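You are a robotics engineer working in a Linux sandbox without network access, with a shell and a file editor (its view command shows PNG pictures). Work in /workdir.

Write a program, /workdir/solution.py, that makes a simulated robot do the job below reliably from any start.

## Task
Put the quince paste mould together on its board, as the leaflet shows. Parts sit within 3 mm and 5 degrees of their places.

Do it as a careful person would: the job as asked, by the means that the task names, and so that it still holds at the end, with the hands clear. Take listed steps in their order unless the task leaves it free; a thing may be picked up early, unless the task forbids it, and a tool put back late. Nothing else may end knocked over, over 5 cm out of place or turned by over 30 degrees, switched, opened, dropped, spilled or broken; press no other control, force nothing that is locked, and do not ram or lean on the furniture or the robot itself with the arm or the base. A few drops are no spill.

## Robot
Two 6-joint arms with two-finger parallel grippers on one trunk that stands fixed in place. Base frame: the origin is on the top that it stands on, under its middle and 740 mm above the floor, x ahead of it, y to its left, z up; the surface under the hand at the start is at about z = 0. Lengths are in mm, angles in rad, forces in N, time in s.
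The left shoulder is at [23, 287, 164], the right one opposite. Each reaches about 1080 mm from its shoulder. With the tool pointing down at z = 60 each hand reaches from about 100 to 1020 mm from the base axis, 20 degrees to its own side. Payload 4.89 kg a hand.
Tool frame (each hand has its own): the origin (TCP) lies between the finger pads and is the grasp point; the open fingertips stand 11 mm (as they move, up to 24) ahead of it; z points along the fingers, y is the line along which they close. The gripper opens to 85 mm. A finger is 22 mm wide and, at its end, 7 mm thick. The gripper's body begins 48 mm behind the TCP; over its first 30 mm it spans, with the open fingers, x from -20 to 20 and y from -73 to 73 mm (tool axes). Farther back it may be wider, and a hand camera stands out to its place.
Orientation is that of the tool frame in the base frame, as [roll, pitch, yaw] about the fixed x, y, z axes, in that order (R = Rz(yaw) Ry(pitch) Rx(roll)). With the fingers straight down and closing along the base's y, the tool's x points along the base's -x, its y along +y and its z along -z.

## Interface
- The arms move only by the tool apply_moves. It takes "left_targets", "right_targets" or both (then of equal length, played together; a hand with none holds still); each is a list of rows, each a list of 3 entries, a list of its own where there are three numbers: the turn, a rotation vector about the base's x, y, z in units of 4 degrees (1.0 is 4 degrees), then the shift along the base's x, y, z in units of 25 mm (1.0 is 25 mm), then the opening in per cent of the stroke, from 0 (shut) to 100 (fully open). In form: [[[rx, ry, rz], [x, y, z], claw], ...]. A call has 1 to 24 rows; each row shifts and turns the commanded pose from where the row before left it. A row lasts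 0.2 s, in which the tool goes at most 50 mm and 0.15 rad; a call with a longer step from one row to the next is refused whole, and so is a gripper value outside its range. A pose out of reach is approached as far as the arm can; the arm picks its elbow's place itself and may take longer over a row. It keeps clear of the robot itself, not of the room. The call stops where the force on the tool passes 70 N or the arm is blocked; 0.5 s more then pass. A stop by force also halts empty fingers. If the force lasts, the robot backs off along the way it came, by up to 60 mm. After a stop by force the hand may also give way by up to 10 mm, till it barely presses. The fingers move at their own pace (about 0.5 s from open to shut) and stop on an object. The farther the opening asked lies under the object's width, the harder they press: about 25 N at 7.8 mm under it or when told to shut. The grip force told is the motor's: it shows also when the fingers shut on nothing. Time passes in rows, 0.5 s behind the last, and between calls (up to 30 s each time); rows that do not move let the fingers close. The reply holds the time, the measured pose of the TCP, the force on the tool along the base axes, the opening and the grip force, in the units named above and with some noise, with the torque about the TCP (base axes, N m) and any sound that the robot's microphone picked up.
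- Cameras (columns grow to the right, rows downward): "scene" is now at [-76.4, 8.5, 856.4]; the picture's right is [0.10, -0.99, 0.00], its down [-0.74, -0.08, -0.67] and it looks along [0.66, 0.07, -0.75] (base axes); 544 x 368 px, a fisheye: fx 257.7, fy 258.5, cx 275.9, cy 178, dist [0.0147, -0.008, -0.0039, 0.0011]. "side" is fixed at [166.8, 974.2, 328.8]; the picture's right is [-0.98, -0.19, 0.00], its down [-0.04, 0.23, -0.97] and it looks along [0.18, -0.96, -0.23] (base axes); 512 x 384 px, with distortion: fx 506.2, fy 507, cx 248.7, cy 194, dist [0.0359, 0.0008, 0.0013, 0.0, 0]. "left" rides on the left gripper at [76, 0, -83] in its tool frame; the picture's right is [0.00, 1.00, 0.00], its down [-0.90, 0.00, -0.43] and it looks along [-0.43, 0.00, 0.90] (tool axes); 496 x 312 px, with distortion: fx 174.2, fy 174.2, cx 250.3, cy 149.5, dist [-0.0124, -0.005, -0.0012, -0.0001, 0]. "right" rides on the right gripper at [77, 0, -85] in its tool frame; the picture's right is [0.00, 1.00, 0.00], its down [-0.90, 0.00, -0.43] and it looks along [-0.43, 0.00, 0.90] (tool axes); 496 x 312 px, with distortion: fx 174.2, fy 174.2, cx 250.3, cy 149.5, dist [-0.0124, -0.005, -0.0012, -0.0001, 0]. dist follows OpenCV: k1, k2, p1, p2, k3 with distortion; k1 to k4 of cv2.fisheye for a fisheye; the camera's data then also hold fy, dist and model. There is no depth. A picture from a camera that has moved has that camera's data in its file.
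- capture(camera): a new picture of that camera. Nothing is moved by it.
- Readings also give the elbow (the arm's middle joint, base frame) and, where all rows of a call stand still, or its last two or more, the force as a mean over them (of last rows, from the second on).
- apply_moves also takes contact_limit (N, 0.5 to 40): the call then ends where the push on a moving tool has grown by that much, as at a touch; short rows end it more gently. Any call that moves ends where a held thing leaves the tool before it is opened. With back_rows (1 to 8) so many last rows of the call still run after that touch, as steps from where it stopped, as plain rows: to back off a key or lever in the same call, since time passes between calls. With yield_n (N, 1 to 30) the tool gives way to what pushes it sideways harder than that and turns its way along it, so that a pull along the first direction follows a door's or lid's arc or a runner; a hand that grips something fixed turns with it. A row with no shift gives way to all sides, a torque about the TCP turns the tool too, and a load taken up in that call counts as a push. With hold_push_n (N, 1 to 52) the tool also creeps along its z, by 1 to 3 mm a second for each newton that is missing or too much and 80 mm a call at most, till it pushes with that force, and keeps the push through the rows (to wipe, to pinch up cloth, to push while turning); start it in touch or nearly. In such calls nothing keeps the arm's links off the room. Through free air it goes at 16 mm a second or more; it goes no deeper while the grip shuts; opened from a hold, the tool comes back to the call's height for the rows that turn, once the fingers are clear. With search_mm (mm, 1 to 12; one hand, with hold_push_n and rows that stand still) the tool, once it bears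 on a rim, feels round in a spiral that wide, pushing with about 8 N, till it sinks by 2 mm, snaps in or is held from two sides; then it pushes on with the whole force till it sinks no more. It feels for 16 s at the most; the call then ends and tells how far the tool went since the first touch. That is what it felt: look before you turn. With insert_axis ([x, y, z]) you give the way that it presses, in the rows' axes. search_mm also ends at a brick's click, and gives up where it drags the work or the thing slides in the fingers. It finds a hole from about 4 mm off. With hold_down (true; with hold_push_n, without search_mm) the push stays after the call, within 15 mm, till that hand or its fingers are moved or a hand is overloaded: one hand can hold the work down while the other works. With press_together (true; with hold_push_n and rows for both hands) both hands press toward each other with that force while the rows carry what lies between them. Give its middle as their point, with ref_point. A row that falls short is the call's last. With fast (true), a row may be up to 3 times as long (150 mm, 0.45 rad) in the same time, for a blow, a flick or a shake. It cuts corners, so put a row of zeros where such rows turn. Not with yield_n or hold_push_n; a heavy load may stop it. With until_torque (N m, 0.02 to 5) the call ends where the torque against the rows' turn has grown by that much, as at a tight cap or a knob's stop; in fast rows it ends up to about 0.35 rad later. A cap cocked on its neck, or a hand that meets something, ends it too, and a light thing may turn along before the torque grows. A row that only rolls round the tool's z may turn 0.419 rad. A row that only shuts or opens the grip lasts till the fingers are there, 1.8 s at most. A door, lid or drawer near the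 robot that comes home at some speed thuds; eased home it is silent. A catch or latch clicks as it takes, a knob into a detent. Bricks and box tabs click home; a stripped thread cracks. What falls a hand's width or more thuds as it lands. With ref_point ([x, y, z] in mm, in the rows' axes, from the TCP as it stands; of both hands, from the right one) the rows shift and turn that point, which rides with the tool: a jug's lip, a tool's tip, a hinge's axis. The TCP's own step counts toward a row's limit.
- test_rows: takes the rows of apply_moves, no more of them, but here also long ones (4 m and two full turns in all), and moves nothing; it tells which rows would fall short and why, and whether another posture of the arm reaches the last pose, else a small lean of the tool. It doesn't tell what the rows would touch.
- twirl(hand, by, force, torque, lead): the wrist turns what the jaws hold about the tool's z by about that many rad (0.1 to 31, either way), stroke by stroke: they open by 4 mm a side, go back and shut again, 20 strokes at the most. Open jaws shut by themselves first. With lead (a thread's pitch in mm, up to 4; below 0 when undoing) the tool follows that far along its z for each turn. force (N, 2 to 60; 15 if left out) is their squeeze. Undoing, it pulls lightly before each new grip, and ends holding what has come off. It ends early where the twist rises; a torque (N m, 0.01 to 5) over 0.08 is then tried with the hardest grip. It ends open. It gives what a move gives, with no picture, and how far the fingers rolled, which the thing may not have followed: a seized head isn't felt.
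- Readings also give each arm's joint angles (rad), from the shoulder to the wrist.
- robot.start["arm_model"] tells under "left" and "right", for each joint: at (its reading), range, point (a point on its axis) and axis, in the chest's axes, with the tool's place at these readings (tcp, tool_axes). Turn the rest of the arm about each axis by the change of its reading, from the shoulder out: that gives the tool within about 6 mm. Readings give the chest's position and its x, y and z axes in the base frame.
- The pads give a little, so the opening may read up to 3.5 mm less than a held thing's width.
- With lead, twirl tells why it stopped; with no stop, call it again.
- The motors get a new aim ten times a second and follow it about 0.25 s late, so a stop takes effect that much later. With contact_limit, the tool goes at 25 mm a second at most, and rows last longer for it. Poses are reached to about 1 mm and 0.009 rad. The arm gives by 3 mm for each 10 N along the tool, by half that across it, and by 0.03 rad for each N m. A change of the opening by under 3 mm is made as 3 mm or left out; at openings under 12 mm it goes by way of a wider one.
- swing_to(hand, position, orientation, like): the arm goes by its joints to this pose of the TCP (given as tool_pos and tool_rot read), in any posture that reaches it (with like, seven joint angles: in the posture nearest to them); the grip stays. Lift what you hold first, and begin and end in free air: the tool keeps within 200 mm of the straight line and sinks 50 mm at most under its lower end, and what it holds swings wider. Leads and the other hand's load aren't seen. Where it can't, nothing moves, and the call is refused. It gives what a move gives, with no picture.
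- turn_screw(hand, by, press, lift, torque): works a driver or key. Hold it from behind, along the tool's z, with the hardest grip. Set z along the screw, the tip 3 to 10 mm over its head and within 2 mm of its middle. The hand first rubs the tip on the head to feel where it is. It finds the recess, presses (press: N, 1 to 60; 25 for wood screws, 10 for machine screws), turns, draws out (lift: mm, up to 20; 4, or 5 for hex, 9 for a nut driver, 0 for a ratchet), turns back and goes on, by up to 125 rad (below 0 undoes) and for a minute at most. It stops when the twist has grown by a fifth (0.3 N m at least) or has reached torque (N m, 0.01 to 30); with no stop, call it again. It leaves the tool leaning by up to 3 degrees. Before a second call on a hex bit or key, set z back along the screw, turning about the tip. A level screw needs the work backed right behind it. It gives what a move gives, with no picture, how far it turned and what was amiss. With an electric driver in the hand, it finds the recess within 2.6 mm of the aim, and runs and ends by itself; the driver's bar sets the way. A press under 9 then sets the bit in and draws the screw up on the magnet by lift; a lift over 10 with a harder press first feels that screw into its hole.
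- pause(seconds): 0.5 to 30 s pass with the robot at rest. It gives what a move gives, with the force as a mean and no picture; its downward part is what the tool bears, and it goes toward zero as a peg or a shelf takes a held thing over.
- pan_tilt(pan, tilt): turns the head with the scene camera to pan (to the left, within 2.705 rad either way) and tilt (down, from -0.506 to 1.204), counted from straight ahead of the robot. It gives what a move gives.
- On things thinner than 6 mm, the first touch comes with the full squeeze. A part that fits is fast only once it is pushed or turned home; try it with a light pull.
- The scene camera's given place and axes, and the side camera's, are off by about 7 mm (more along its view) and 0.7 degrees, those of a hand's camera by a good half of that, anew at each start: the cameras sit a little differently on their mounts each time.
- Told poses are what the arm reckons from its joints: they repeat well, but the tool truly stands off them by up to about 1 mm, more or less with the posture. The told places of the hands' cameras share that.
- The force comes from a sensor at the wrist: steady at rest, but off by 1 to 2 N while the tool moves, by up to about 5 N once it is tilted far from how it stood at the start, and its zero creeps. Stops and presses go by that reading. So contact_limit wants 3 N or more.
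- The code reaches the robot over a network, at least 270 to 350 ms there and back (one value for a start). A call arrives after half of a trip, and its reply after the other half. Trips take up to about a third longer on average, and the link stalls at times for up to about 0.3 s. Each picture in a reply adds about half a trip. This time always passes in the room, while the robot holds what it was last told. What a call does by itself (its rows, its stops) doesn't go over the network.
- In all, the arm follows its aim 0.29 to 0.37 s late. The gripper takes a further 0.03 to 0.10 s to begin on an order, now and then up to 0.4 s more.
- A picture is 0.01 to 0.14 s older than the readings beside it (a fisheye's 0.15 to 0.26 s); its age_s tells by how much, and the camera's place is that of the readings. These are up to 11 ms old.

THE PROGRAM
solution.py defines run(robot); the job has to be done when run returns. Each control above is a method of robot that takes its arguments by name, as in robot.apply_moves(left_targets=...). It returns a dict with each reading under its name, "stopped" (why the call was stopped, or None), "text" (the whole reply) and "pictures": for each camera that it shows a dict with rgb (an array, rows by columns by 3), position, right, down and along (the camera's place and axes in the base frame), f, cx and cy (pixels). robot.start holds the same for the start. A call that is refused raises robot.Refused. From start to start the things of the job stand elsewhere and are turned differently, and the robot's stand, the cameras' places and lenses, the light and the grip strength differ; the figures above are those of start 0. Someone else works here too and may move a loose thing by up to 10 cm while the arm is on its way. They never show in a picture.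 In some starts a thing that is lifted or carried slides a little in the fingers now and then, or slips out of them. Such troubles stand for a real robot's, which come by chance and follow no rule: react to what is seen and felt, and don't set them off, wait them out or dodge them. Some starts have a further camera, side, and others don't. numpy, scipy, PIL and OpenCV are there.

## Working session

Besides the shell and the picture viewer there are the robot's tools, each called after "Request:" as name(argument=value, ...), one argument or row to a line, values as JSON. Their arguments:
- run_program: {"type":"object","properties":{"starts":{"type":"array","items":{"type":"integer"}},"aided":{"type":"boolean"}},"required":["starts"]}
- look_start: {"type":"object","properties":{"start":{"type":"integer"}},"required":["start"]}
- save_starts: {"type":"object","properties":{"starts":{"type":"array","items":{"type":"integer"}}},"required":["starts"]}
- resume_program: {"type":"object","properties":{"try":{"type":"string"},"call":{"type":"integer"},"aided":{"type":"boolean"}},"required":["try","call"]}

Start 0 reads:
clock: 0.0
left_tool_pos: [598.1, 130.6, 271.6]
left_tool_rot: [-3.142, 0.0, -3.14]
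left_ft_force: [0.0, 0.0, 0.0]
left_moment: [0.0, 0.0, 0.0]
left_width: 85.0
left_grasp_force: 0.0
left_joint angles: [0.272, 0.258, 0.0, 1.468, 1.728, 1.571, 0.274]
left_elbow: [163.1, 384.1, 575.1]
right_tool_pos: [498.7, -407.2, 329.6]
right_tool_rot: [-3.14, 0.0, -3.14]
right_ft_force: [0.0, 0.0, 0.0]
right_moment: [0.0, 0.0, 0.0]
right_width: 85.0
right_grasp_force: 0.1
right_joint angles: [-0.281, -0.176, 0.0, 1.775, 1.599, 1.573, -0.283]
right_elbow: [-9.1, -393.0, 583.2]
chest position: [0.0, 0.0, 164.2]
chest axes: [[1.0, 0.0004, 0.0], [-0.0004, 1.0, 0.0], [0.0, 0.0, 1.0]]
head pan, tilt: [0.101, 0.841]
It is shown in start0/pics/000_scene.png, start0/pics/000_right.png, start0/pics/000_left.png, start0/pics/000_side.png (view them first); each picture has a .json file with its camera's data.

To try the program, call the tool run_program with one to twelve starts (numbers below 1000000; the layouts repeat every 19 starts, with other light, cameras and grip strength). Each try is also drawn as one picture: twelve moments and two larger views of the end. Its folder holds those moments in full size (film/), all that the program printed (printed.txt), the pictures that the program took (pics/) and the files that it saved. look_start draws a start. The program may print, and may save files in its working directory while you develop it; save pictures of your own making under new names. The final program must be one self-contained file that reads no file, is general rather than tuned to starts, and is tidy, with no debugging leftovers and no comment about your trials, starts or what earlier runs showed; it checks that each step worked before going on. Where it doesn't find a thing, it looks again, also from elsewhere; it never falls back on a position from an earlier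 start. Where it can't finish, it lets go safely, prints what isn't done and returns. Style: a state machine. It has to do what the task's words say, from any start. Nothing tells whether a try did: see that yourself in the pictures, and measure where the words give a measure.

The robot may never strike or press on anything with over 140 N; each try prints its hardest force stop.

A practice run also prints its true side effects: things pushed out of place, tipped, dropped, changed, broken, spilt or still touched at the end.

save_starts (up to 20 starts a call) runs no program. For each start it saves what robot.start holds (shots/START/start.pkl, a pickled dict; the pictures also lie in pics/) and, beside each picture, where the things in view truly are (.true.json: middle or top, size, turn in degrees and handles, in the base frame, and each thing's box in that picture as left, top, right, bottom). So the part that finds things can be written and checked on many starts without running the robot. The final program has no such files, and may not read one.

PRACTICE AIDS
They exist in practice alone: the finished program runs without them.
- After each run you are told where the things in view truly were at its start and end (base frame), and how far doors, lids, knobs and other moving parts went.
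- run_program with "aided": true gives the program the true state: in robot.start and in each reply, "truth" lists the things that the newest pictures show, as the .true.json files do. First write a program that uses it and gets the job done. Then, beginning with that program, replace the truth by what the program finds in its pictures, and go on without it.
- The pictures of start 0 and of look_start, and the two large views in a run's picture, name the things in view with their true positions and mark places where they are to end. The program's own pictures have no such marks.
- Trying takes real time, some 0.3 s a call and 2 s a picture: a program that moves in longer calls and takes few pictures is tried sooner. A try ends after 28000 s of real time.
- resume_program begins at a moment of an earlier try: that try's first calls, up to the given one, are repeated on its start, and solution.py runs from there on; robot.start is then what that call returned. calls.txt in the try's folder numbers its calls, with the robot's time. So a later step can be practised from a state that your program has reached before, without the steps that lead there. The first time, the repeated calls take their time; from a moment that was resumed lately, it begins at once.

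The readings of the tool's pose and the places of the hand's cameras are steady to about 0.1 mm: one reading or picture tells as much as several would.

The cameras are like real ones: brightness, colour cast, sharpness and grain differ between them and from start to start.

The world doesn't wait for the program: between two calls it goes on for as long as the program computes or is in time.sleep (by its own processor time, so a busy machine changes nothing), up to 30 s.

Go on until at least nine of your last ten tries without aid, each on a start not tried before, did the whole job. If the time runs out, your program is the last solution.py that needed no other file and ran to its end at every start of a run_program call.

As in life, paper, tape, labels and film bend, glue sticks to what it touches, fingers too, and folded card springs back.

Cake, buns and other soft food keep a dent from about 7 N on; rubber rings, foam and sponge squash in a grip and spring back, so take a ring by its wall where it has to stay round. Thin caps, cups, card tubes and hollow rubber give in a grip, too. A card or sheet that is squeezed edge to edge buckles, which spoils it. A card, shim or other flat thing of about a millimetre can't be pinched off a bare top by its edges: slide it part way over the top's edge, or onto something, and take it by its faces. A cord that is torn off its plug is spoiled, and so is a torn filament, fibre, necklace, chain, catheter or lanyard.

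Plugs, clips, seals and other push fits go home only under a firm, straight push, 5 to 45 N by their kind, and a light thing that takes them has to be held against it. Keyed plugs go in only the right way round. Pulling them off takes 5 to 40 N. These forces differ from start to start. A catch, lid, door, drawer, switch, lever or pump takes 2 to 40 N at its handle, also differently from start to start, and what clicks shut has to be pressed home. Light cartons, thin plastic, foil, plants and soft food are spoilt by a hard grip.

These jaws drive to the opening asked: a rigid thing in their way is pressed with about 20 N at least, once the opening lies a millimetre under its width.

```bash
cd /workdir; ls -laR . | head -50; cat start0/pics/*.json; nproc; free -g; python3 -c "import cv2, scipy, numpy; print(cv2.__version__, scipy.__version__, numpy.__version__)"
```

```text
.:
total 16
drwxr-xr-x  4 agent agent 4096 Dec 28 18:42 .
drwxr-xr-x 22 root  root  4096 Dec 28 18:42 ..
drwxr-xr-x  2 agent agent 4096 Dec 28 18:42 pics
drwxr-xr-x  3 agent agent 4096 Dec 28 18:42 start0

./pics:
total 8
drwxr-xr-x 2 agent agent 4096 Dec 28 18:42 .
drwxr-xr-x 4 agent agent 4096 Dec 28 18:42 ..

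./start0:
total 12
drwxr-xr-x 3 agent agent 4096 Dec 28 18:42 .
drwxr-xr-x 4 agent agent 4096 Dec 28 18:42 ..
drwxr-xr-x 2 agent agent 4096 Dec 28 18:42 pics

./start0/pics:
total 1032
drwxr-xr-x 2 agent agent   4096 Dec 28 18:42 .
drwxr-xr-x 3 agent agent   4096 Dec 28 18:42 ..
-rw-r--r-- 1 agent agent    271 Jan  1  1970 000_left.json
-rw-r--r-- 1 agent agent 216382 Jan  1  1970 000_left.png
-rw-r--r-- 1 agent agent    274 Jan  1  1970 000_right.json
-rw-r--r-- 1 agent agent 229275 Jan  1  1970 000_right.png
-rw-r--r-- 1 agent agent    269 Jan  1  1970 000_scene.json
-rw-r--r-- 1 agent agent 309783 Jan  1  1970 000_scene.png
-rw-r--r-- 1 agent agent    270 Jan  1  1970 000_side.json
-rw-r--r-- 1 agent agent 271402 Jan  1  1970 000_side.png
{"position": [521.7, 129.8, 354.0], "right": [-0.0022, 1.0, 0.0004], "down": [0.9029, 0.0017, 0.4298], "along": [0.4298, 0.0013, -0.9029], "f": 174.2, "cx": 250.3, "cy": 149.5, "fy": 174.2, "dist": [-0.0124, -0.005, -0.0012, -0.0001, 0], "model": "radial", "age_s": 0.02}{"position": [422.2, -407.2, 414.5], "right": [-0.0019, 1.0, -0.0002], "down": [0.9031, 0.0018, 0.4294], "along": [0.4294, 0.0006, -0.9031], "f": 174.2, "cx": 250.3, "cy": 149.5, "fy": 174.2, "dist": [-0.0124, -0.005, -0.0012, -0.0001, 0], "model": "radial", "age_s": 0.039}{"position": [-76.4, 8.5, 856.4], "right": [0.1017, -0.9948, 0.0], "down": [-0.7422, -0.0759, -0.6659], "along": [0.6624, 0.0677, -0.7461], "f": 257.7, "cx": 275.9, "cy": 178.0, "fy": 258.5, "dist": [0.0147, -0.008, -0.0039, 0.0011], "model": "fisheye", "age_s": 0.214}{"position": [166.8, 974.2, 328.8], "right": [-0.9824, -0.1868, 0.0], "down": [-0.0432, 0.2272, -0.9729], "along": [0.1817, -0.9558, -0.2312], "f": 506.2, "cx": 248.7, "cy": 194.0, "fy": 507.0, "dist": [0.0359, 0.0008, 0.0013, 0.0, 0],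 "model": "radial", "age_s": 0.038}2
               total        used        free      shared  buff/cache   available
Mem:               3           0           3           0           0           3
Swap:              0           0           0
4.12.0 1.16.1 2.3.5
```

View /workdir/start0/pics/000_scene.png

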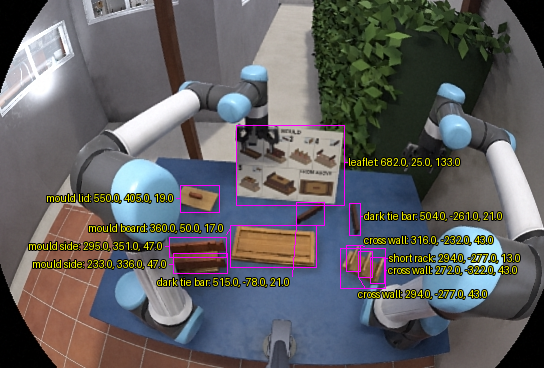

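View /workdir/start0/pics/000_right.png

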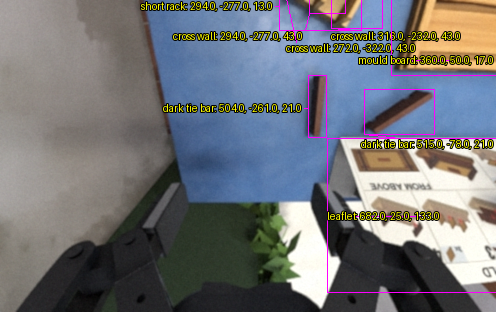

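View /workdir/start0/pics/000_left.png

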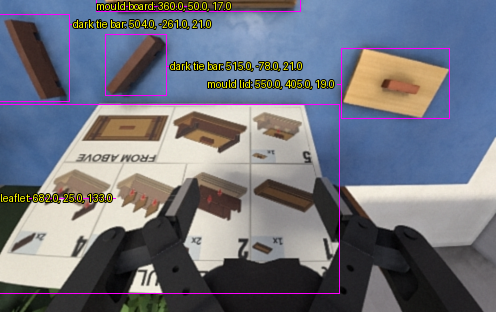

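View /workdir/start0/pics/000_side.png

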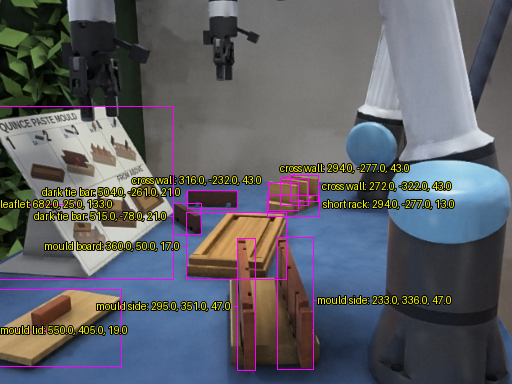

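Request:
save_starts(
  starts=[0,1,2,3,4,5,6,7,8,9,10,11,12,13,14,15,16,17,18],
)

```text
shots/0: start.pkl, pics/000_scene.true.json, pics/000_right.true.json, pics/000_left.true.json, pics/000_side.true.json
shots/1: start.pkl, pics/000_scene.true.json, pics/000_right.true.json, pics/000_left.true.json, pics/000_side.true.json
shots/2: start.pkl, pics/000_scene.true.json, pics/000_right.true.json, pics/000_left.true.json, pics/000_side.true.json
shots/3: start.pkl, pics/000_scene.true.json, pics/000_right.true.json, pics/000_left.true.json, pics/000_side.true.json
shots/4: start.pkl, pics/000_scene.true.json, pics/000_right.true.json, pics/000_left.true.json, pics/000_side.true.json
shots/5: start.pkl, pics/000_scene.true.json, pics/000_right.true.json, pics/000_left.true.json, pics/000_side.true.json
shots/6: start.pkl, pics/000_scene.true.json, pics/000_right.true.json, pics/000_left.true.json, pics/000_side.true.json
shots/7: start.pkl, pics/000_scene.true.json, pics/000_right.true.json, pics/000_left.true.json, pics/000_side.true.json
shots/8: start.pkl, pics/000_scene.true.json, pics/000_right.true.json, pics/000_left.true.json, pics/000_side.true.json
shots/9: start.pkl, pics/000_scene.true.json, pics/000_right.true.json, pics/000_left.true.json, pics/000_side.true.json
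shots/10: start.pkl, pics/000_scene.true.json, pics/000_right.true.json, pics/000_left.true.json, pics/000_side.true.json
shots/11: start.pkl, pics/000_scene.true.json, pics/000_right.true.json, pics/000_left.true.json, pics/000_side.true.json
shots/12: start.pkl, pics/000_scene.true.json, pics/000_right.true.json, pics/000_left.true.json, pics/000_side.true.json
shots/13: start.pkl, pics/000_scene.true.json, pics/000_right.true.json, pics/000_left.true.json, pics/000_side.true.json
shots/14: start.pkl, pics/000_scene.true.json, pics/000_right.true.json, pics/000_left.true.json, pics/000_side.true.json
shots/15: start.pkl, pics/000_scene.true.json, pics/000_right.true.json, pics/000_left.true.json, pics/000_side.true.json
shots/16: start.pkl, pics/000_scene.true.json, pics/000_right.true.json, pics/000_left.true.json, pics/000_side.true.json
shots/17: start.pkl, pics/000_scene.true.json, pics/000_right.true.json, pics/000_left.true.json, pics/000_side.true.json
shots/18: start.pkl, pics/000_scene.true.json, pics/000_right.true.json, pics/000_left.true.json, pics/000_side.true.json
```

```bash
cd /workdir; ls shots/0 shots/0/pics; cat shots/0/pics/000_scene.true.json; echo; python3 -c "
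import pickle
d=pickle.load(open('shots/0/start.pkl','rb'))
for k,v in d.items():
    if k=='pictures':
        for c,p in v.items(): print(c,{a:(b if a!='rgb' else b.shape) for a,b in p.items()})
    else: print(k,repr(v))
"
```

```text
shots/0:
pics
start.pkl

shots/0/pics:
000_left.json
000_left.png
000_left.true.json
000_right.json
000_right.png
000_right.true.json
000_scene.json
000_scene.png
000_scene.true.json
000_side.json
000_side.png
000_side.true.json
{"time_s": 0.0, "things": [{"name": "mould side", "centre": [295.0, 351.0, 47.0], "size": [260.0, 12.0, 70.0], "yaw": -77.0, "tilt": 0, "foot_top_z": [12.0, 82.0], "box": [169, 237, 226, 257]}, {"name": "mould side", "centre": [233.0, 336.0, 47.0], "size": [260.0, 12.0, 70.0], "yaw": 103.0, "tilt": 0, "foot_top_z": [12.0, 82.0], "box": [173, 253, 227, 273]}, {"name": "cross wall", "centre": [316.0, -232.0, 43.0], "size": [80.0, 8.0, 61.0], "yaw": -26.0, "tilt": 0, "foot_top_z": [12.0, 73.0], "box": [346, 245, 360, 271]}, {"name": "cross wall", "centre": [294.0, -277.0, 43.0], "size": [80.0, 8.0, 61.0], "yaw": -26.0, "tilt": 0, "foot_top_z": [12.0, 73.0], "box": [358, 251, 372, 277]}, {"name": "cross wall", "centre": [272.0, -322.0, 43.0], "size": [80.0, 8.0, 61.0], "yaw": -26.0, "tilt": 0, "foot_top_z": [12.0, 73.0], "box": [370, 257, 384, 283]}, {"name": "dark tie bar", "centre": [515.0, -78.0, 21.0], "size": [128.0, 14.0, 42.0], "yaw": 130.0, "tilt": 0, "foot_top_z": [0.0, 42.0], "box": [296, 202, 324, 225]}, {"name": "dark tie bar", "centre": [504.0, -261.0, 21.0], "size": [128.0, 14.0, 42.0], "yaw": -177.0, "tilt": 0, "foot_top_z": [0.0, 42.0], "box": [349, 203, 360, 235]}, {"name": "mould lid", "centre": [550.0, 405.0, 19.0], "size": [176.0, 95.0, 38.0], "yaw": 80.0, "tilt": 0, "foot_top_z": [0.0, 38.0], "box":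 [180, 185, 219, 212]}, {"name": "leaflet", "centre": [682.0, 25.0, 133.0], "size": [420.0, 193.0, 265.0], "yaw": -91.0, "tilt": 0, "foot_top_z": [0.0, 265.0], "box": [236, 125, 344, 205]}, {"name": "mould board", "centre": [360.0, 50.0, 17.0], "size": [300.0, 136.0, 34.0], "yaw": -90.0, "tilt": 0, "foot_top_z": [0.0, 34.0], "box": [230, 225, 316, 267]}, {"name": "short rack", "centre": [294.0, -277.0, 13.0], "size": [70.0, 140.0, 26.0], "yaw": -26.0, "tilt": 0, "foot_top_z": [0.0, 26.0], "box": [340, 248, 385, 288]}]}
stopped None
text 'clock: 0.0\nleft_tool_pos: [598.1, 130.6, 271.6]\nleft_tool_rot: [-3.142, 0.0, -3.14]\nleft_ft_force: [0.0, 0.0, 0.0]\nleft_moment: [0.0, 0.0, 0.0]\nleft_width: 85.0\nleft_grasp_force: 0.0\nleft_joint angles: [0.272, 0.258, 0.0, 1.468, 1.728, 1.571, 0.274]\nleft_elbow: [163.1, 384.1, 575.1]\nright_tool_pos: [498.7, -407.2, 329.6]\nright_tool_rot: [-3.14, 0.0, -3.14]\nright_ft_force: [0.0, 0.0, 0.0]\nright_moment: [0.0, 0.0, 0.0]\nright_width: 85.0\nright_grasp_force: 0.1\nright_joint angles: [-0.281, -0.176, 0.0, 1.775, 1.599, 1.573, -0.283]\nright_elbow: [-9.1, -393.0, 583.2]\nchest position: [0.0, 0.0, 164.2]\nchest axes: [[1.0, 0.0004, 0.0], [-0.0004, 1.0, 0.0], [0.0, 0.0, 1.0]]\nhead pan, tilt: [0.101, 0.841]'
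clock 0.0
left_tool_pos [598.1, 130.6, 271.6]
left_tool_rot [-3.142, 0.0, -3.14]
left_ft_force [0.0, 0.0, 0.0]
left_moment [0.0, 0.0, 0.0]
left_width 85.0
left_grasp_force 0.0
left_joint angles [0.272, 0.258, 0.0, 1.468, 1.728, 1.571, 0.274]
left_elbow [163.1, 384.1, 575.1]
right_tool_pos [498.7, -407.2, 329.6]
right_tool_rot [-3.14, 0.0, -3.14]
right_ft_force [0.0, 0.0, 0.0]
right_moment [0.0, 0.0, 0.0]
right_width 85.0
right_grasp_force 0.1
right_joint angles [-0.281, -0.176, 0.0, 1.775, 1.599, 1.573, -0.283]
right_elbow [-9.1, -393.0, 583.2]
chest position [0.0, 0.0, 164.2]
chest axes [[1.0, 0.0004, 0.0], [-0.0004, 1.0, 0.0], [0.0, 0.0, 1.0]]
head pan, tilt [0.101, 0.841]
scene {'position': array([-76.4,   8.5, 856.4]), 'right': array([ 0.1017, -0.9948,  0.    ]), 'down': array([-0.7422, -0.0759, -0.6659]), 'along': array([ 0.6624,  0.0677, -0.7461]), 'f': 257.7, 'cx': 275.9, 'cy': 178.0, 'fy': 258.5, 'dist': array([ 0.0147, -0.008 , -0.0039,  0.0011]), 'model': 'fisheye', 'age_s': 0.214, 'rgb': (368, 544, 3)}
right {'position': array([ 422.2, -407.2,  414.5]), 'right': array([-1.9e-03,  1.0e+00, -2.0e-04]), 'down': array([0.9031, 0.0018, 0.4294]), 'along': array([ 4.294e-01,  6.000e-04, -9.031e-01]), 'f': 174.2, 'cx': 250.3, 'cy': 149.5, 'fy': 174.2, 'dist': array([-0.0124, -0.005 , -0.0012, -0.0001,  0.    ]), 'model': 'radial', 'age_s': 0.039, 'rgb': (312, 496, 3)}
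left {'position': array([521.7, 129.8, 354. ]), 'right': array([-2.2e-03,  1.0e+00,  4.0e-04]), 'down': array([0.9029, 0.0017, 0.4298]), 'along': array([ 0.4298,  0.0013, -0.9029]), 'f': 174.2, 'cx': 250.3, 'cy': 149.5, 'fy': 174.2, 'dist': array([-0.0124, -0.005 , -0.0012, -0.0001,  0.    ]), 'model': 'radial', 'age_s': 0.02, 'rgb': (312, 496, 3)}
side {'position': array([166.8, 974.2, 328.8]), 'right': array([-0.9824, -0.1868,  0.    ]), 'down': array([-0.0432,  0.2272, -0.9729]), 'along': array([ 0.1817, -0.9558, -0.2312]), 'f': 506.2, 'cx': 248.7, 'cy': 194.0, 'fy': 507.0, 'dist': array([0.0359, 0.0008, 0.0013, 0.    , 0.    ]), 'model': 'radial', 'age_s': 0.038, 'rgb': (384, 512, 3)}
arm_model {'left': {'at': [0.27245, 0.25883, 0.0, 1.46852, 1.7277, 1.57045, 0.27332], 'range': [[-2.96706, 2.96706], [-1.65806, 1.95477], [0.0, 0.0], [0.03491, 2.86234], [-1.15192, 4.76475], [-2.96706, 2.96706], [-3.05433, 3.05433]], 'point': [[60.0, 420.0, 0.0], [22.9, 287.1, 0.0], [22.9, 287.1, 0.0], [162.9, 384.0, 410.9], [535.8, 279.8, 349.8], [501.6, 157.5, 349.8], [598.0, 130.5, 249.8]], 'axis': [[0.0, 0.0, -1.0], [0.2691, 0.9631, 0.0], [0.0, 0.0, 0.0], [0.2691, 0.9631, 0.0], [-0.2691, -0.9631, 0.0], [0.9631, -0.2691, 0.0004], [-0.0002, 0.0005, 1.0]], 'slides': [False, False, False, False, False, False, False], 'tcp': [598.0, 130.4, 107.8], 'tool_axes': [[-1.0, -0.0009, -0.0002], [-0.0009, 1.0, -0.0005], [0.0002, -0.0005, -1.0]]}, 'right': {'at': [-0.28117, -0.17541, 0.0, 1.7743, 1.59907, 1.57202, -0.28222], 'range': [[-2.96706, 2.96706], [-1.65806, 1.95477], [0.0, 0.0], [0.03491, 2.86234], [-1.15192, 4.76475], [-2.96706, 2.96706], [-3.05433, 3.05433]], 'point': [[60.0, -420.0, 0.0], [98.3, -287.4, 0.0], [98.3, -287.4, 0.0], [-9.3, -392.7, 418.5], [367.1, -501.4, 407.5], [402.4, -379.4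, 407.5], [498.4, -407.3, 307.6]], 'axis': [[0.0, 0.0, 1.0], [0.2775, 0.9607, 0.0], [0.0, 0.0, 0.0], [0.2775, 0.9607, 0.0], [-0.2775, -0.9607, 0.0], [-0.9607, 0.2775, -0.0003], [-0.0001, -0.0012, -1.0]], 'slides': [False, False, False, False, False, False, False], 'tcp': [498.4, -407.5, 165.5], 'tool_axes': [[-1.0, -0.001, 0.0001], [-0.001, 1.0, -0.0012], [-0.0001, -0.0012, -1.0]]}}
```

```bash
cd /workdir; python3 -c "
import json,glob,pickle
for s in range(19):
    th={}
    for f in glob.glob(f'shots/{s}/pics/*.true.json'):
        for t in json.load(open(f))['things']:
            th[(t['name'],tuple(t['centre']))]=t
    d=pickle.load(open(f'shots/{s}/start.pkl','rb'))
    print('---',s, d['left_tool_pos'],d['right_tool_pos'],d['head pan, tilt'],d['chest position'], list(d['pictures']))
    for k in sorted(th):
        t=th[k]; print('   ',t['name'],t['centre'],t['size'],t['yaw'],t['tilt'],{a:b for a,b in t.items() if a not in ('name','centre','size','yaw','tilt','box','foot_top_z')})
"
```

```text
--- 0 [598.1, 130.6, 271.6] [498.7, -407.2, 329.6] [0.101, 0.841] [0.0, 0.0, 164.2] ['scene', 'right', 'left', 'side']
    cross wall [272.0, -322.0, 43.0] [80.0, 8.0, 61.0] -26.0 0 {}
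    cross wall [294.0, -277.0, 43.0] [80.0, 8.0, 61.0] -26.0 0 {}
    cross wall [316.0, -232.0, 43.0] [80.0, 8.0, 61.0] -26.0 0 {}
    dark tie bar [504.0, -261.0, 21.0] [128.0, 14.0, 42.0] -177.0 0 {}
    dark tie bar [515.0, -78.0, 21.0] [128.0, 14.0, 42.0] 130.0 0 {}
    leaflet [682.0, 25.0, 133.0] [420.0, 193.0, 265.0] -91.0 0 {}
    mould board [360.0, 50.0, 17.0] [300.0, 136.0, 34.0] -90.0 0 {}
    mould lid [550.0, 405.0, 19.0] [176.0, 95.0, 38.0] 80.0 0 {}
    mould side [233.0, 336.0, 47.0] [260.0, 12.0, 70.0] 103.0 0 {}
    mould side [295.0, 351.0, 47.0] [260.0, 12.0, 70.0] -77.0 0 {}
    short rack [294.0, -277.0, 13.0] [70.0, 140.0, 26.0] -26.0 0 {}
--- 1 [385.8, -44.1, 325.8] [126.5, -779.4, 284.2] [0.323, 1.166] [-0.1, 0.1, 164.0] ['scene', 'right', 'left', 'side']
    cross wall [181.0, -303.0, 43.0] [80.0, 8.0, 61.0] 21.0 0 {}
    cross wall [199.0, -349.0, 43.0] [80.0, 8.0, 61.0] 21.0 0 {}
    cross wall [216.0, -396.0, 43.0] [80.0, 8.0, 61.0] 21.0 0 {}
    dark tie bar [353.0, -433.0, 21.0] [128.0, 14.0, 42.0] -32.0 0 {}
    dark tie bar [412.0, -67.0, 21.0] [128.0, 14.0, 42.0] 97.0 0 {}
    leaflet [607.0, -152.0, 133.0] [420.0, 193.0, 265.0] -91.0 0 {}
    mould board [310.0, -50.0, 17.0] [300.0, 136.0, 34.0] -90.0 0 {}
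    mould lid [584.0, 285.0, 19.0] [176.0, 95.0, 38.0] -82.0 0 {}
    mould side [236.0, 310.0, 47.0] [260.0, 12.0, 70.0] 75.0 0 {}
    mould side [298.0, 294.0, 47.0] [260.0, 12.0, 70.0] -105.0 0 {}
--- 2 [473.5, 34.5, 288.4] [536.5, -543.9, 282.3] [-0.182, 0.913] [-0.1, -0.1, 164.1] ['scene', 'right', 'left', 'side']
    cross wall [192.0, -194.0, 43.0] [80.0, 8.0, 61.0] 4.0 0 {}
    cross wall [196.0, -243.0, 43.0] [80.0, 8.0, 61.0] 4.0 0 {}
    cross wall [199.0, -293.0, 43.0] [80.0, 8.0, 61.0] 4.0 0 {}
    dark tie bar [295.0, -295.0, 21.0] [128.0, 14.0, 42.0] -110.0 0 {}
    dark tie bar [417.0, -49.0, 21.0] [128.0, 14.0, 42.0] 88.0 0 {}
    leaflet [601.0, -90.0, 133.0] [420.0, 193.0, 265.0] -84.0 0 {}
    long rack [344.0, 325.0, 13.0] [200.0, 104.0, 26.0] -88.0 0 {}
    mould board [310.0, 0.0, 17.0] [300.0, 136.0, 34.0] -90.0 0 {}
    mould lid [596.0, 270.0, 19.0] [176.0, 95.0, 38.0] 26.0 0 {}
    mould side [312.0, 324.0, 47.0] [260.0, 12.0, 70.0] 92.0 0 {}
    mould side [376.0, 326.0, 47.0] [260.0, 12.0, 70.0] -88.0 0 {}
--- 3 [524.6, 198.6, 250.0] [493.1, -266.8, 264.2] [-0.18, 0.806] [0.1, -0.0, 164.0] ['scene', 'right', 'left', 'side']
    cross wall [195.0, -306.0, 43.0] [80.0, 8.0, 61.0] -11.0 0 {}
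    cross wall [204.0, -257.0, 43.0] [80.0, 8.0, 61.0] -11.0 0 {}
    cross wall [213.0, -208.0, 43.0] [80.0, 8.0, 61.0] -11.0 0 {}
    dark tie bar [454.0, 13.0, 21.0] [128.0, 14.0, 42.0] -74.0 0 {}
    dark tie bar [457.0, -362.0, 21.0] [128.0, 14.0, 42.0] 133.0 0 {}
    leaflet [610.0, -52.0, 133.0] [420.0, 193.0, 265.0] -87.0 0 {}
    long rack [383.0, 351.0, 13.0] [200.0, 104.0, 26.0] -75.0 0 {}
    mould board [310.0, 0.0, 17.0] [300.0, 136.0, 34.0] -90.0 0 {}
    mould lid [587.0, 316.0, 19.0] [176.0, 95.0, 38.0] 81.0 0 {}
    mould side [352.0, 343.0, 47.0] [260.0, 12.0, 70.0] 105.0 0 {}
    mould side [414.0, 360.0, 47.0] [260.0, 12.0, 70.0] -75.0 0 {}
    short rack [204.0, -257.0, 13.0] [70.0, 140.0, 26.0] -11.0 0 {}
--- 4 [473.4, -34.1, 245.0] [472.2, -464.3, 350.6] [-0.157, 1.091] [-0.0, 0.1, 164.0] ['scene', 'right', 'left', 'side']
    cross wall [279.0, -372.0, 43.0] [80.0, 8.0, 61.0] -9.0 0 {}
    cross wall [287.0, -323.0, 43.0] [80.0, 8.0, 61.0] -9.0 0 {}
    cross wall [294.0, -273.0, 43.0] [80.0, 8.0, 61.0] -9.0 0 {}
    dark tie bar [104.0, -261.0, 21.0] [128.0, 14.0, 42.0] -55.0 0 {}
    dark tie bar [379.0, -308.0, 21.0] [128.0, 14.0, 42.0] 109.0 0 {}
    leaflet [580.0, -46.0, 133.0] [420.0, 193.0, 265.0] -100.0 0 {}
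    long rack [245.0, 254.0, 13.0] [200.0, 104.0, 26.0] -93.0 0 {}
    mould board [310.0, -50.0, 17.0] [300.0, 136.0, 34.0] -90.0 0 {}
    mould lid [469.0, 312.0, 19.0] [176.0, 95.0, 38.0] -100.0 0 {}
    mould side [213.0, 256.0, 47.0] [260.0, 12.0, 70.0] 87.0 0 {}
    mould side [277.0, 253.0, 47.0] [260.0, 12.0, 70.0] -93.0 0 {}
    short rack [287.0, -323.0, 13.0] [70.0, 140.0, 26.0] -9.0 0 {}
--- 5 [474.8, -9.8, 266.5] [538.3, -599.7, 350.4] [-0.227, 1.201] [-0.1, -0.1, 163.8] ['scene', 'right', 'left', 'side']
    cross wall [342.0, -418.0, 43.0] [80.0, 8.0, 61.0] -10.0 0 {}
    cross wall [350.0, -369.0, 43.0] [80.0, 8.0, 61.0] -10.0 0 {}
    cross wall [359.0, -320.0, 43.0] [80.0, 8.0, 61.0] -10.0 0 {}
    dark tie bar [362.0, -562.0, 21.0] [128.0, 14.0, 42.0] -31.0 0 {}
    dark tie bar [469.0, -270.0, 21.0] [128.0, 14.0, 42.0] 91.0 0 {}
    leaflet [641.0, -232.0, 133.0] [420.0, 193.0, 265.0] -89.0 0 {}
    long rack [267.0, 244.0, 13.0] [200.0, 104.0, 26.0] -80.0 0 {}
    mould board [360.0, -100.0, 17.0] [300.0, 136.0, 34.0] -90.0 0 {}
    mould lid [578.0, 295.0, 19.0] [176.0, 95.0, 38.0] -75.0 0 {}
    mould side [236.0, 239.0, 47.0] [260.0, 12.0, 70.0] 100.0 0 {}
    mould side [299.0, 249.0, 47.0] [260.0, 12.0, 70.0] -80.0 0 {}
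--- 6 [474.2, 24.1, 255.3] [159.2, -776.4, 260.1] [0.229, 1.201] [0.1, 0.0, 164.0] ['scene', 'right', 'left', 'side']
    cross wall [195.0, -264.0, 43.0] [80.0, 8.0, 61.0] 5.0 0 {}
    cross wall [199.0, -314.0, 43.0] [80.0, 8.0, 61.0] 5.0 0 {}
    cross wall [204.0, -364.0, 43.0] [80.0, 8.0, 61.0] 5.0 0 {}
    dark tie bar [-34.0, -182.0, 21.0] [128.0, 14.0, 42.0] 124.0 0 {}
    dark tie bar [404.0, -315.0, 21.0] [128.0, 14.0, 42.0] -115.0 0 {}
    leaflet [511.0, 40.0, 133.0] [420.0, 193.0, 265.0] -87.0 0 {}
    mould board [210.0, 0.0, 17.0] [300.0, 136.0, 34.0] -90.0 0 {}
    mould lid [464.0, 362.0, 19.0] [176.0, 95.0, 38.0] 165.0 0 {}
    mould side [229.0, 337.0, 47.0] [260.0, 12.0, 70.0] 98.0 0 {}
    mould side [292.0, 346.0, 47.0] [260.0, 12.0, 70.0] -82.0 0 {}
--- 7 [561.0, 0.1, 309.1] [428.5, -362.1, 313.5] [0.031, 1.201] [-0.1, -0.1, 164.1] ['scene', 'right', 'left', 'side']
    cross wall [164.0, -258.0, 43.0] [80.0, 8.0, 61.0] 36.0 0 {}
    cross wall [194.0, -298.0, 43.0] [80.0, 8.0, 61.0] 36.0 0 {}
    cross wall [223.0, -339.0, 43.0] [80.0, 8.0, 61.0] 36.0 0 {}
    dark tie bar [148.0, 23.0, 21.0] [128.0, 14.0, 42.0] 134.0 0 {}
    dark tie bar [438.0, -280.0, 21.0] [128.0, 14.0, 42.0] -107.0 0 {}
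    leaflet [616.0, -102.0, 133.0] [420.0, 193.0, 265.0] -85.0 0 {}
    mould board [310.0, 0.0, 17.0] [300.0, 136.0, 34.0] -90.0 0 {}
    mould lid [619.0, 221.0, 19.0] [176.0, 95.0, 38.0] -149.0 0 {}
    mould side [234.0, 305.0, 47.0] [260.0, 12.0, 70.0] 96.0 0 {}
    mould side [297.0, 312.0, 47.0] [260.0, 12.0, 70.0] -84.0 0 {}
    short rack [194.0, -298.0, 13.0] [70.0, 140.0, 26.0] 36.0 0 {}
--- 8 [560.8, 13.9, 309.8] [529.6, -463.6, 339.4] [-0.264, 1.201] [-0.0, 0.1, 164.0] ['scene', 'right', 'left', 'side']
    cross wall [203.0, -201.0, 43.0] [80.0, 8.0, 61.0] 2.0 0 {}
    cross wall [205.0, -251.0, 43.0] [80.0, 8.0, 61.0] 2.0 0 {}
    cross wall [208.0, -301.0, 43.0] [80.0, 8.0, 61.0] 2.0 0 {}
    dark tie bar [304.0, -333.0, 21.0] [128.0, 14.0, 42.0] -89.0 0 {}
    dark tie bar [395.0, -327.0, 21.0] [128.0, 14.0, 42.0] -43.0 0 {}
    leaflet [592.0, -32.0, 133.0] [420.0, 193.0, 265.0] -89.0 0 {}
    long rack [373.0, 280.0, 13.0] [200.0, 104.0, 26.0] -85.0 0 {}
    mould board [360.0, -50.0, 17.0] [300.0, 136.0, 34.0] -90.0 0 {}
    mould lid [571.0, 376.0, 19.0] [176.0, 95.0, 38.0] 21.0 0 {}
    mould side [341.0, 278.0, 47.0] [260.0, 12.0, 70.0] 95.0 0 {}
    mould side [405.0, 283.0, 47.0] [260.0, 12.0, 70.0] -85.0 0 {}
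--- 9 [622.1, 16.6, 249.0] [539.5, -436.9, 268.7] [-0.281, 1.15] [0.1, -0.1, 164.1] ['scene', 'right', 'left', 'side']
    cross wall [350.0, -243.0, 43.0] [80.0, 8.0, 61.0] 1.0 0 {}
    cross wall [351.0, -293.0, 43.0] [80.0, 8.0, 61.0] 1.0 0 {}
    cross wall [352.0, -343.0, 43.0] [80.0, 8.0, 61.0] 1.0 0 {}
    dark tie bar [525.0, -378.0, 21.0] [128.0, 14.0, 42.0] 133.0 0 {}
    dark tie bar [527.0, -197.0, 21.0] [128.0, 14.0, 42.0] -125.0 0 {}
    leaflet [684.0, -50.0, 133.0] [420.0, 193.0, 265.0] -90.0 0 {}
    mould board [360.0, 0.0, 17.0] [300.0, 136.0, 34.0] -90.0 0 {}
    mould lid [609.0, 349.0, 19.0] [176.0, 95.0, 38.0] 37.0 0 {}
    mould side [350.0, 313.0, 47.0] [260.0, 12.0, 70.0] 111.0 0 {}
    mould side [410.0, 336.0, 47.0] [260.0, 12.0, 70.0] -69.0 0 {}
    short rack [351.0, -293.0, 13.0] [70.0, 140.0, 26.0] 1.0 0 {}
--- 10 [437.8, 519.3, 338.5] [588.7, -525.8, 308.3] [-0.01, 1.058] [-0.1, -0.1, 164.1] ['scene', 'right', 'left', 'side']
    cross wall [184.0, -330.0, 43.0] [80.0, 8.0, 61.0] -14.0 0 {}
    cross wall [196.0, -281.0, 43.0] [80.0, 8.0, 61.0] -14.0 0 {}
    cross wall [208.0, -233.0, 43.0] [80.0, 8.0, 61.0] -14.0 0 {}
    dark tie bar [371.0, 22.0, 21.0] [128.0, 14.0, 42.0] 92.0 0 {}
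    dark tie bar [402.0, -253.0, 21.0] [128.0, 14.0, 42.0] -88.0 0 {}
    long rack [309.0, 398.0, 13.0] [200.0, 104.0, 26.0] -103.0 0 {}
    mould lid [455.0, 466.0, 19.0] [176.0, 95.0, 38.0] 92.0 0 {}
    mould side [277.0, 405.0, 47.0] [260.0, 12.0, 70.0] 77.0 0 {}
    mould side [340.0, 391.0, 47.0] [260.0, 12.0, 70.0] -103.0 0 {}
--- 11 [550.8, 107.1, 285.7] [522.9, -352.7, 350.8] [0.232, 0.878] [0.1, 0.2, 164.0] ['scene', 'right', 'left', 'side']
    cross wall [236.0, -220.0, 43.0] [80.0, 8.0, 61.0] 26.0 0 {}
    cross wall [258.0, -265.0, 43.0] [80.0, 8.0, 61.0] 26.0 0 {}
    cross wall [280.0, -310.0, 43.0] [80.0, 8.0, 61.0] 26.0 0 {}
    dark tie bar [84.0, -117.0, 21.0] [128.0, 14.0, 42.0] -58.0 0 {}
    dark tie bar [412.0, -317.0, 21.0] [128.0, 14.0, 42.0] -82.0 0 {}
    leaflet [542.0, -3.0, 133.0] [420.0, 193.0, 265.0] -95.0 0 {}
    mould board [260.0, 50.0, 17.0] [300.0, 136.0, 34.0] -90.0 0 {}
    mould lid [469.0, 331.0, 19.0] [176.0, 95.0, 38.0] 139.0 0 {}
    mould side [238.0, 379.0, 47.0] [260.0, 12.0, 70.0] 79.0 0 {}
    mould side [300.0, 367.0, 47.0] [260.0, 12.0, 70.0] -101.0 0 {}
    short rack [258.0, -265.0, 13.0] [70.0, 140.0, 26.0] 26.0 0 {}
--- 12 [474.7, 11.4, 268.9] [472.5, -497.1, 269.7] [-0.243, 1.201] [-0.2, -0.0, 164.1] ['scene', 'right', 'left', 'side']
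    cross wall [231.0, -259.0, 43.0] [80.0, 8.0, 61.0] 31.0 0 {}
    cross wall [258.0, -302.0, 43.0] [80.0, 8.0, 61.0] 31.0 0 {}
    cross wall [284.0, -345.0, 43.0] [80.0, 8.0, 61.0] 31.0 0 {}
    dark tie bar [221.0, -130.0, 21.0] [128.0, 14.0, 42.0] 118.0 0 {}
    dark tie bar [418.0, -407.0, 21.0] [128.0, 14.0, 42.0] -38.0 0 {}
    leaflet [559.0, -98.0, 133.0] [420.0, 193.0, 265.0] -93.0 0 {}
    long rack [307.0, 263.0, 13.0] [200.0, 104.0, 26.0] -86.0 0 {}
    mould board [360.0, -50.0, 17.0] [300.0, 136.0, 34.0] -90.0 0 {}
    mould lid [636.0, 284.0, 19.0] [176.0, 95.0, 38.0] 130.0 0 {}
    mould side [276.0, 261.0, 47.0] [260.0, 12.0, 70.0] 94.0 0 {}
    mould side [339.0, 265.0, 47.0] [260.0, 12.0, 70.0] -86.0 0 {}
    short rack [258.0, -302.0, 13.0] [70.0, 140.0, 26.0] 31.0 0 {}
--- 13 [449.9, 428.5, 267.2] [274.5, -757.0, 326.6] [-0.642, 1.185] [-0.2, -0.1, 164.1] ['scene', 'right', 'left', 'side']
    cross wall [278.0, -396.0, 43.0] [80.0, 8.0, 61.0] -4.0 0 {}
    cross wall [282.0, -346.0, 43.0] [80.0, 8.0, 61.0] -4.0 0 {}
    cross wall [285.0, -296.0, 43.0] [80.0, 8.0, 61.0] -4.0 0 {}
    dark tie bar [169.0, -299.0, 21.0] [128.0, 14.0, 42.0] 133.0 0 {}
    dark tie bar [308.0, -507.0, 21.0] [128.0, 14.0, 42.0] 53.0 0 {}
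    long rack [249.0, 216.0, 13.0] [200.0, 104.0, 26.0] -94.0 0 {}
    mould lid [421.0, 215.0, 19.0] [176.0, 95.0, 38.0] -167.0 0 {}
    mould side [217.0, 218.0, 47.0] [260.0, 12.0, 70.0] 86.0 0 {}
    mould side [280.0, 213.0, 47.0] [260.0, 12.0, 70.0] -94.0 0 {}
--- 14 [559.4, 44.7, 332.4] [544.5, -421.9, 312.6] [0.232, 1.197] [0.1, -0.0, 163.9] ['scene', 'right', 'left', 'side']
    cross wall [235.0, -203.0, 43.0] [80.0, 8.0, 61.0] 34.0 0 {}
    cross wall [262.0, -245.0, 43.0] [80.0, 8.0, 61.0] 34.0 0 {}
    cross wall [290.0, -287.0, 43.0] [80.0, 8.0, 61.0] 34.0 0 {}
    dark tie bar [433.0, -97.0, 21.0] [128.0, 14.0, 42.0] 62.0 0 {}
    dark tie bar [445.0, -294.0, 21.0] [128.0, 14.0, 42.0] 132.0 0 {}
    leaflet [634.0, -50.0, 133.0] [420.0, 193.0, 265.0] -90.0 0 {}
    mould board [310.0, 0.0, 17.0] [300.0, 136.0, 34.0] -90.0 0 {}
    mould lid [535.0, 305.0, 19.0] [176.0, 95.0, 38.0] -108.0 0 {}
    mould side [319.0, 308.0, 47.0] [260.0, 12.0, 70.0] 97.0 0 {}
    mould side [382.0, 316.0, 47.0] [260.0, 12.0, 70.0] -83.0 0 {}
    short rack [262.0, -245.0, 13.0] [70.0, 140.0, 26.0] 34.0 0 {}
--- 15 [549.9, 110.9, 307.4] [598.2, -465.2, 253.4] [-0.152, 1.201] [0.1, 0.2, 163.8] ['scene', 'right', 'left', 'side']
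    cross wall [178.0, -206.0, 43.0] [80.0, 8.0, 61.0] 36.0 0 {}
    cross wall [208.0, -246.0, 43.0] [80.0, 8.0, 61.0] 36.0 0 {}
    cross wall [238.0, -287.0, 43.0] [80.0, 8.0, 61.0] 36.0 0 {}
    dark tie bar [471.0, -243.0, 21.0] [128.0, 14.0, 42.0] -74.0 0 {}
    dark tie bar [568.0, -295.0, 21.0] [128.0, 14.0, 42.0] 34.0 0 {}
    leaflet [650.0, -7.0, 133.0] [420.0, 193.0, 265.0] -97.0 0 {}
    mould board [360.0, 50.0, 17.0] [300.0, 136.0, 34.0] -90.0 0 {}
    mould lid [522.0, 378.0, 19.0] [176.0, 95.0, 38.0] 38.0 0 {}
    mould side [277.0, 400.0, 47.0] [260.0, 12.0, 70.0] 61.0 0 {}
    mould side [333.0, 369.0, 47.0] [260.0, 12.0, 70.0] -119.0 0 {}
--- 16 [560.2, 29.6, 344.9] [553.5, -452.8, 291.8] [0.463, 1.197] [-0.0, 0.0, 164.0] ['scene', 'right', 'left', 'side']
    cross wall [179.0, -226.0, 43.0] [80.0, 8.0, 61.0] 11.0 0 {}
    cross wall [189.0, -275.0, 43.0] [80.0, 8.0, 61.0] 11.0 0 {}
    cross wall [199.0, -325.0, 43.0] [80.0, 8.0, 61.0] 11.0 0 {}
    dark tie bar [372.0, -249.0, 21.0] [128.0, 14.0, 42.0] -137.0 0 {}
    dark tie bar [430.0, -107.0, 21.0] [128.0, 14.0, 42.0] 73.0 0 {}
    leaflet [618.0, -37.0, 133.0] [420.0, 193.0, 265.0] -89.0 0 {}
    mould board [310.0, 0.0, 17.0] [300.0, 136.0, 34.0] -90.0 0 {}
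    mould lid [501.0, 356.0, 19.0] [176.0, 95.0, 38.0] 151.0 0 {}
    mould side [281.0, 360.0, 47.0] [260.0, 12.0, 70.0] 80.0 0 {}
    mould side [344.0, 350.0, 47.0] [260.0, 12.0, 70.0] -100.0 0 {}
--- 17 [552.5, 97.7, 265.5] [607.4, -474.6, 248.2] [0.539, 0.977] [-0.0, -0.1, 164.0] ['scene', 'right', 'left', 'side']
    cross wall [213.0, -249.0, 43.0] [80.0, 8.0, 61.0] -2.0 0 {}
    cross wall [215.0, -199.0, 43.0] [80.0, 8.0, 61.0] -2.0 0 {}
    cross wall [217.0, -149.0, 43.0] [80.0, 8.0, 61.0] -2.0 0 {}
    dark tie bar [342.0, -310.0, 21.0] [128.0, 14.0, 42.0] -66.0 0 {}
    dark tie bar [389.0, -132.0, 21.0] [128.0, 14.0, 42.0] 178.0 0 {}
    leaflet [658.0, -23.0, 133.0] [420.0, 193.0, 265.0] -84.0 0 {}
    long rack [349.0, 395.0, 13.0] [200.0, 104.0, 26.0] -109.0 0 {}
    mould board [360.0, 50.0, 17.0] [300.0, 136.0, 34.0] -90.0 0 {}
    mould lid [547.0, 402.0, 19.0] [176.0, 95.0, 38.0] 3.0 0 {}
    mould side [319.0, 405.0, 47.0] [260.0, 12.0, 70.0] 71.0 0 {}
    mould side [379.0, 385.0, 47.0] [260.0, 12.0, 70.0] -109.0 0 {}
--- 18 [468.1, -82.0, 331.9] [152.3, -666.9, 224.2] [-0.295, 0.833] [-0.1, -0.0, 164.1] ['scene', 'right', 'left', 'side']
    cross wall [207.0, -327.0, 43.0] [80.0, 8.0, 61.0] 16.0 0 {}
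    cross wall [220.0, -375.0, 43.0] [80.0, 8.0, 61.0] 16.0 0 {}
    cross wall [234.0, -423.0, 43.0] [80.0, 8.0, 61.0] 16.0 0 {}
    dark tie bar [154.0, -140.0, 21.0] [128.0, 14.0, 42.0] 88.0 0 {}
    dark tie bar [410.0, -441.0, 21.0] [128.0, 14.0, 42.0] 53.0 0 {}
    leaflet [553.0, -106.0, 133.0] [420.0, 193.0, 265.0] -96.0 0 {}
    mould board [310.0, -50.0, 17.0] [300.0, 136.0, 34.0] -90.0 0 {}
    mould lid [422.0, 324.0, 19.0] [176.0, 95.0, 38.0] 174.0 0 {}
    mould side [189.0, 259.0, 47.0] [260.0, 12.0, 70.0] 102.0 0 {}
    mould side [251.0, 273.0, 47.0] [260.0, 12.0, 70.0] -78.0 0 {}
    short rack [220.0, -375.0, 13.0] [70.0, 140.0, 26.0] 16.0 0 {}
```

```bash
cd /workdir; mkdir -p v; python3 -c "
from PIL import Image
for g in range(0,19,6):
    W=Image.new('RGB',(544*3,368*2))
    for i,s in enumerate(range(g,min(g+6,19))):
        W.paste(Image.open(f'shots/{s}/pics/000_scene.png'),((i%3)*544,(i//3)*368))
    W.save(f'v/scenes{g}.png')
im=Image.open('shots/0/pics/000_left.png').rotate(180); im.resize((496*3,312*3),Image.LANCZOS).save('v/l0.png')
"
```

```text
(no output)
```

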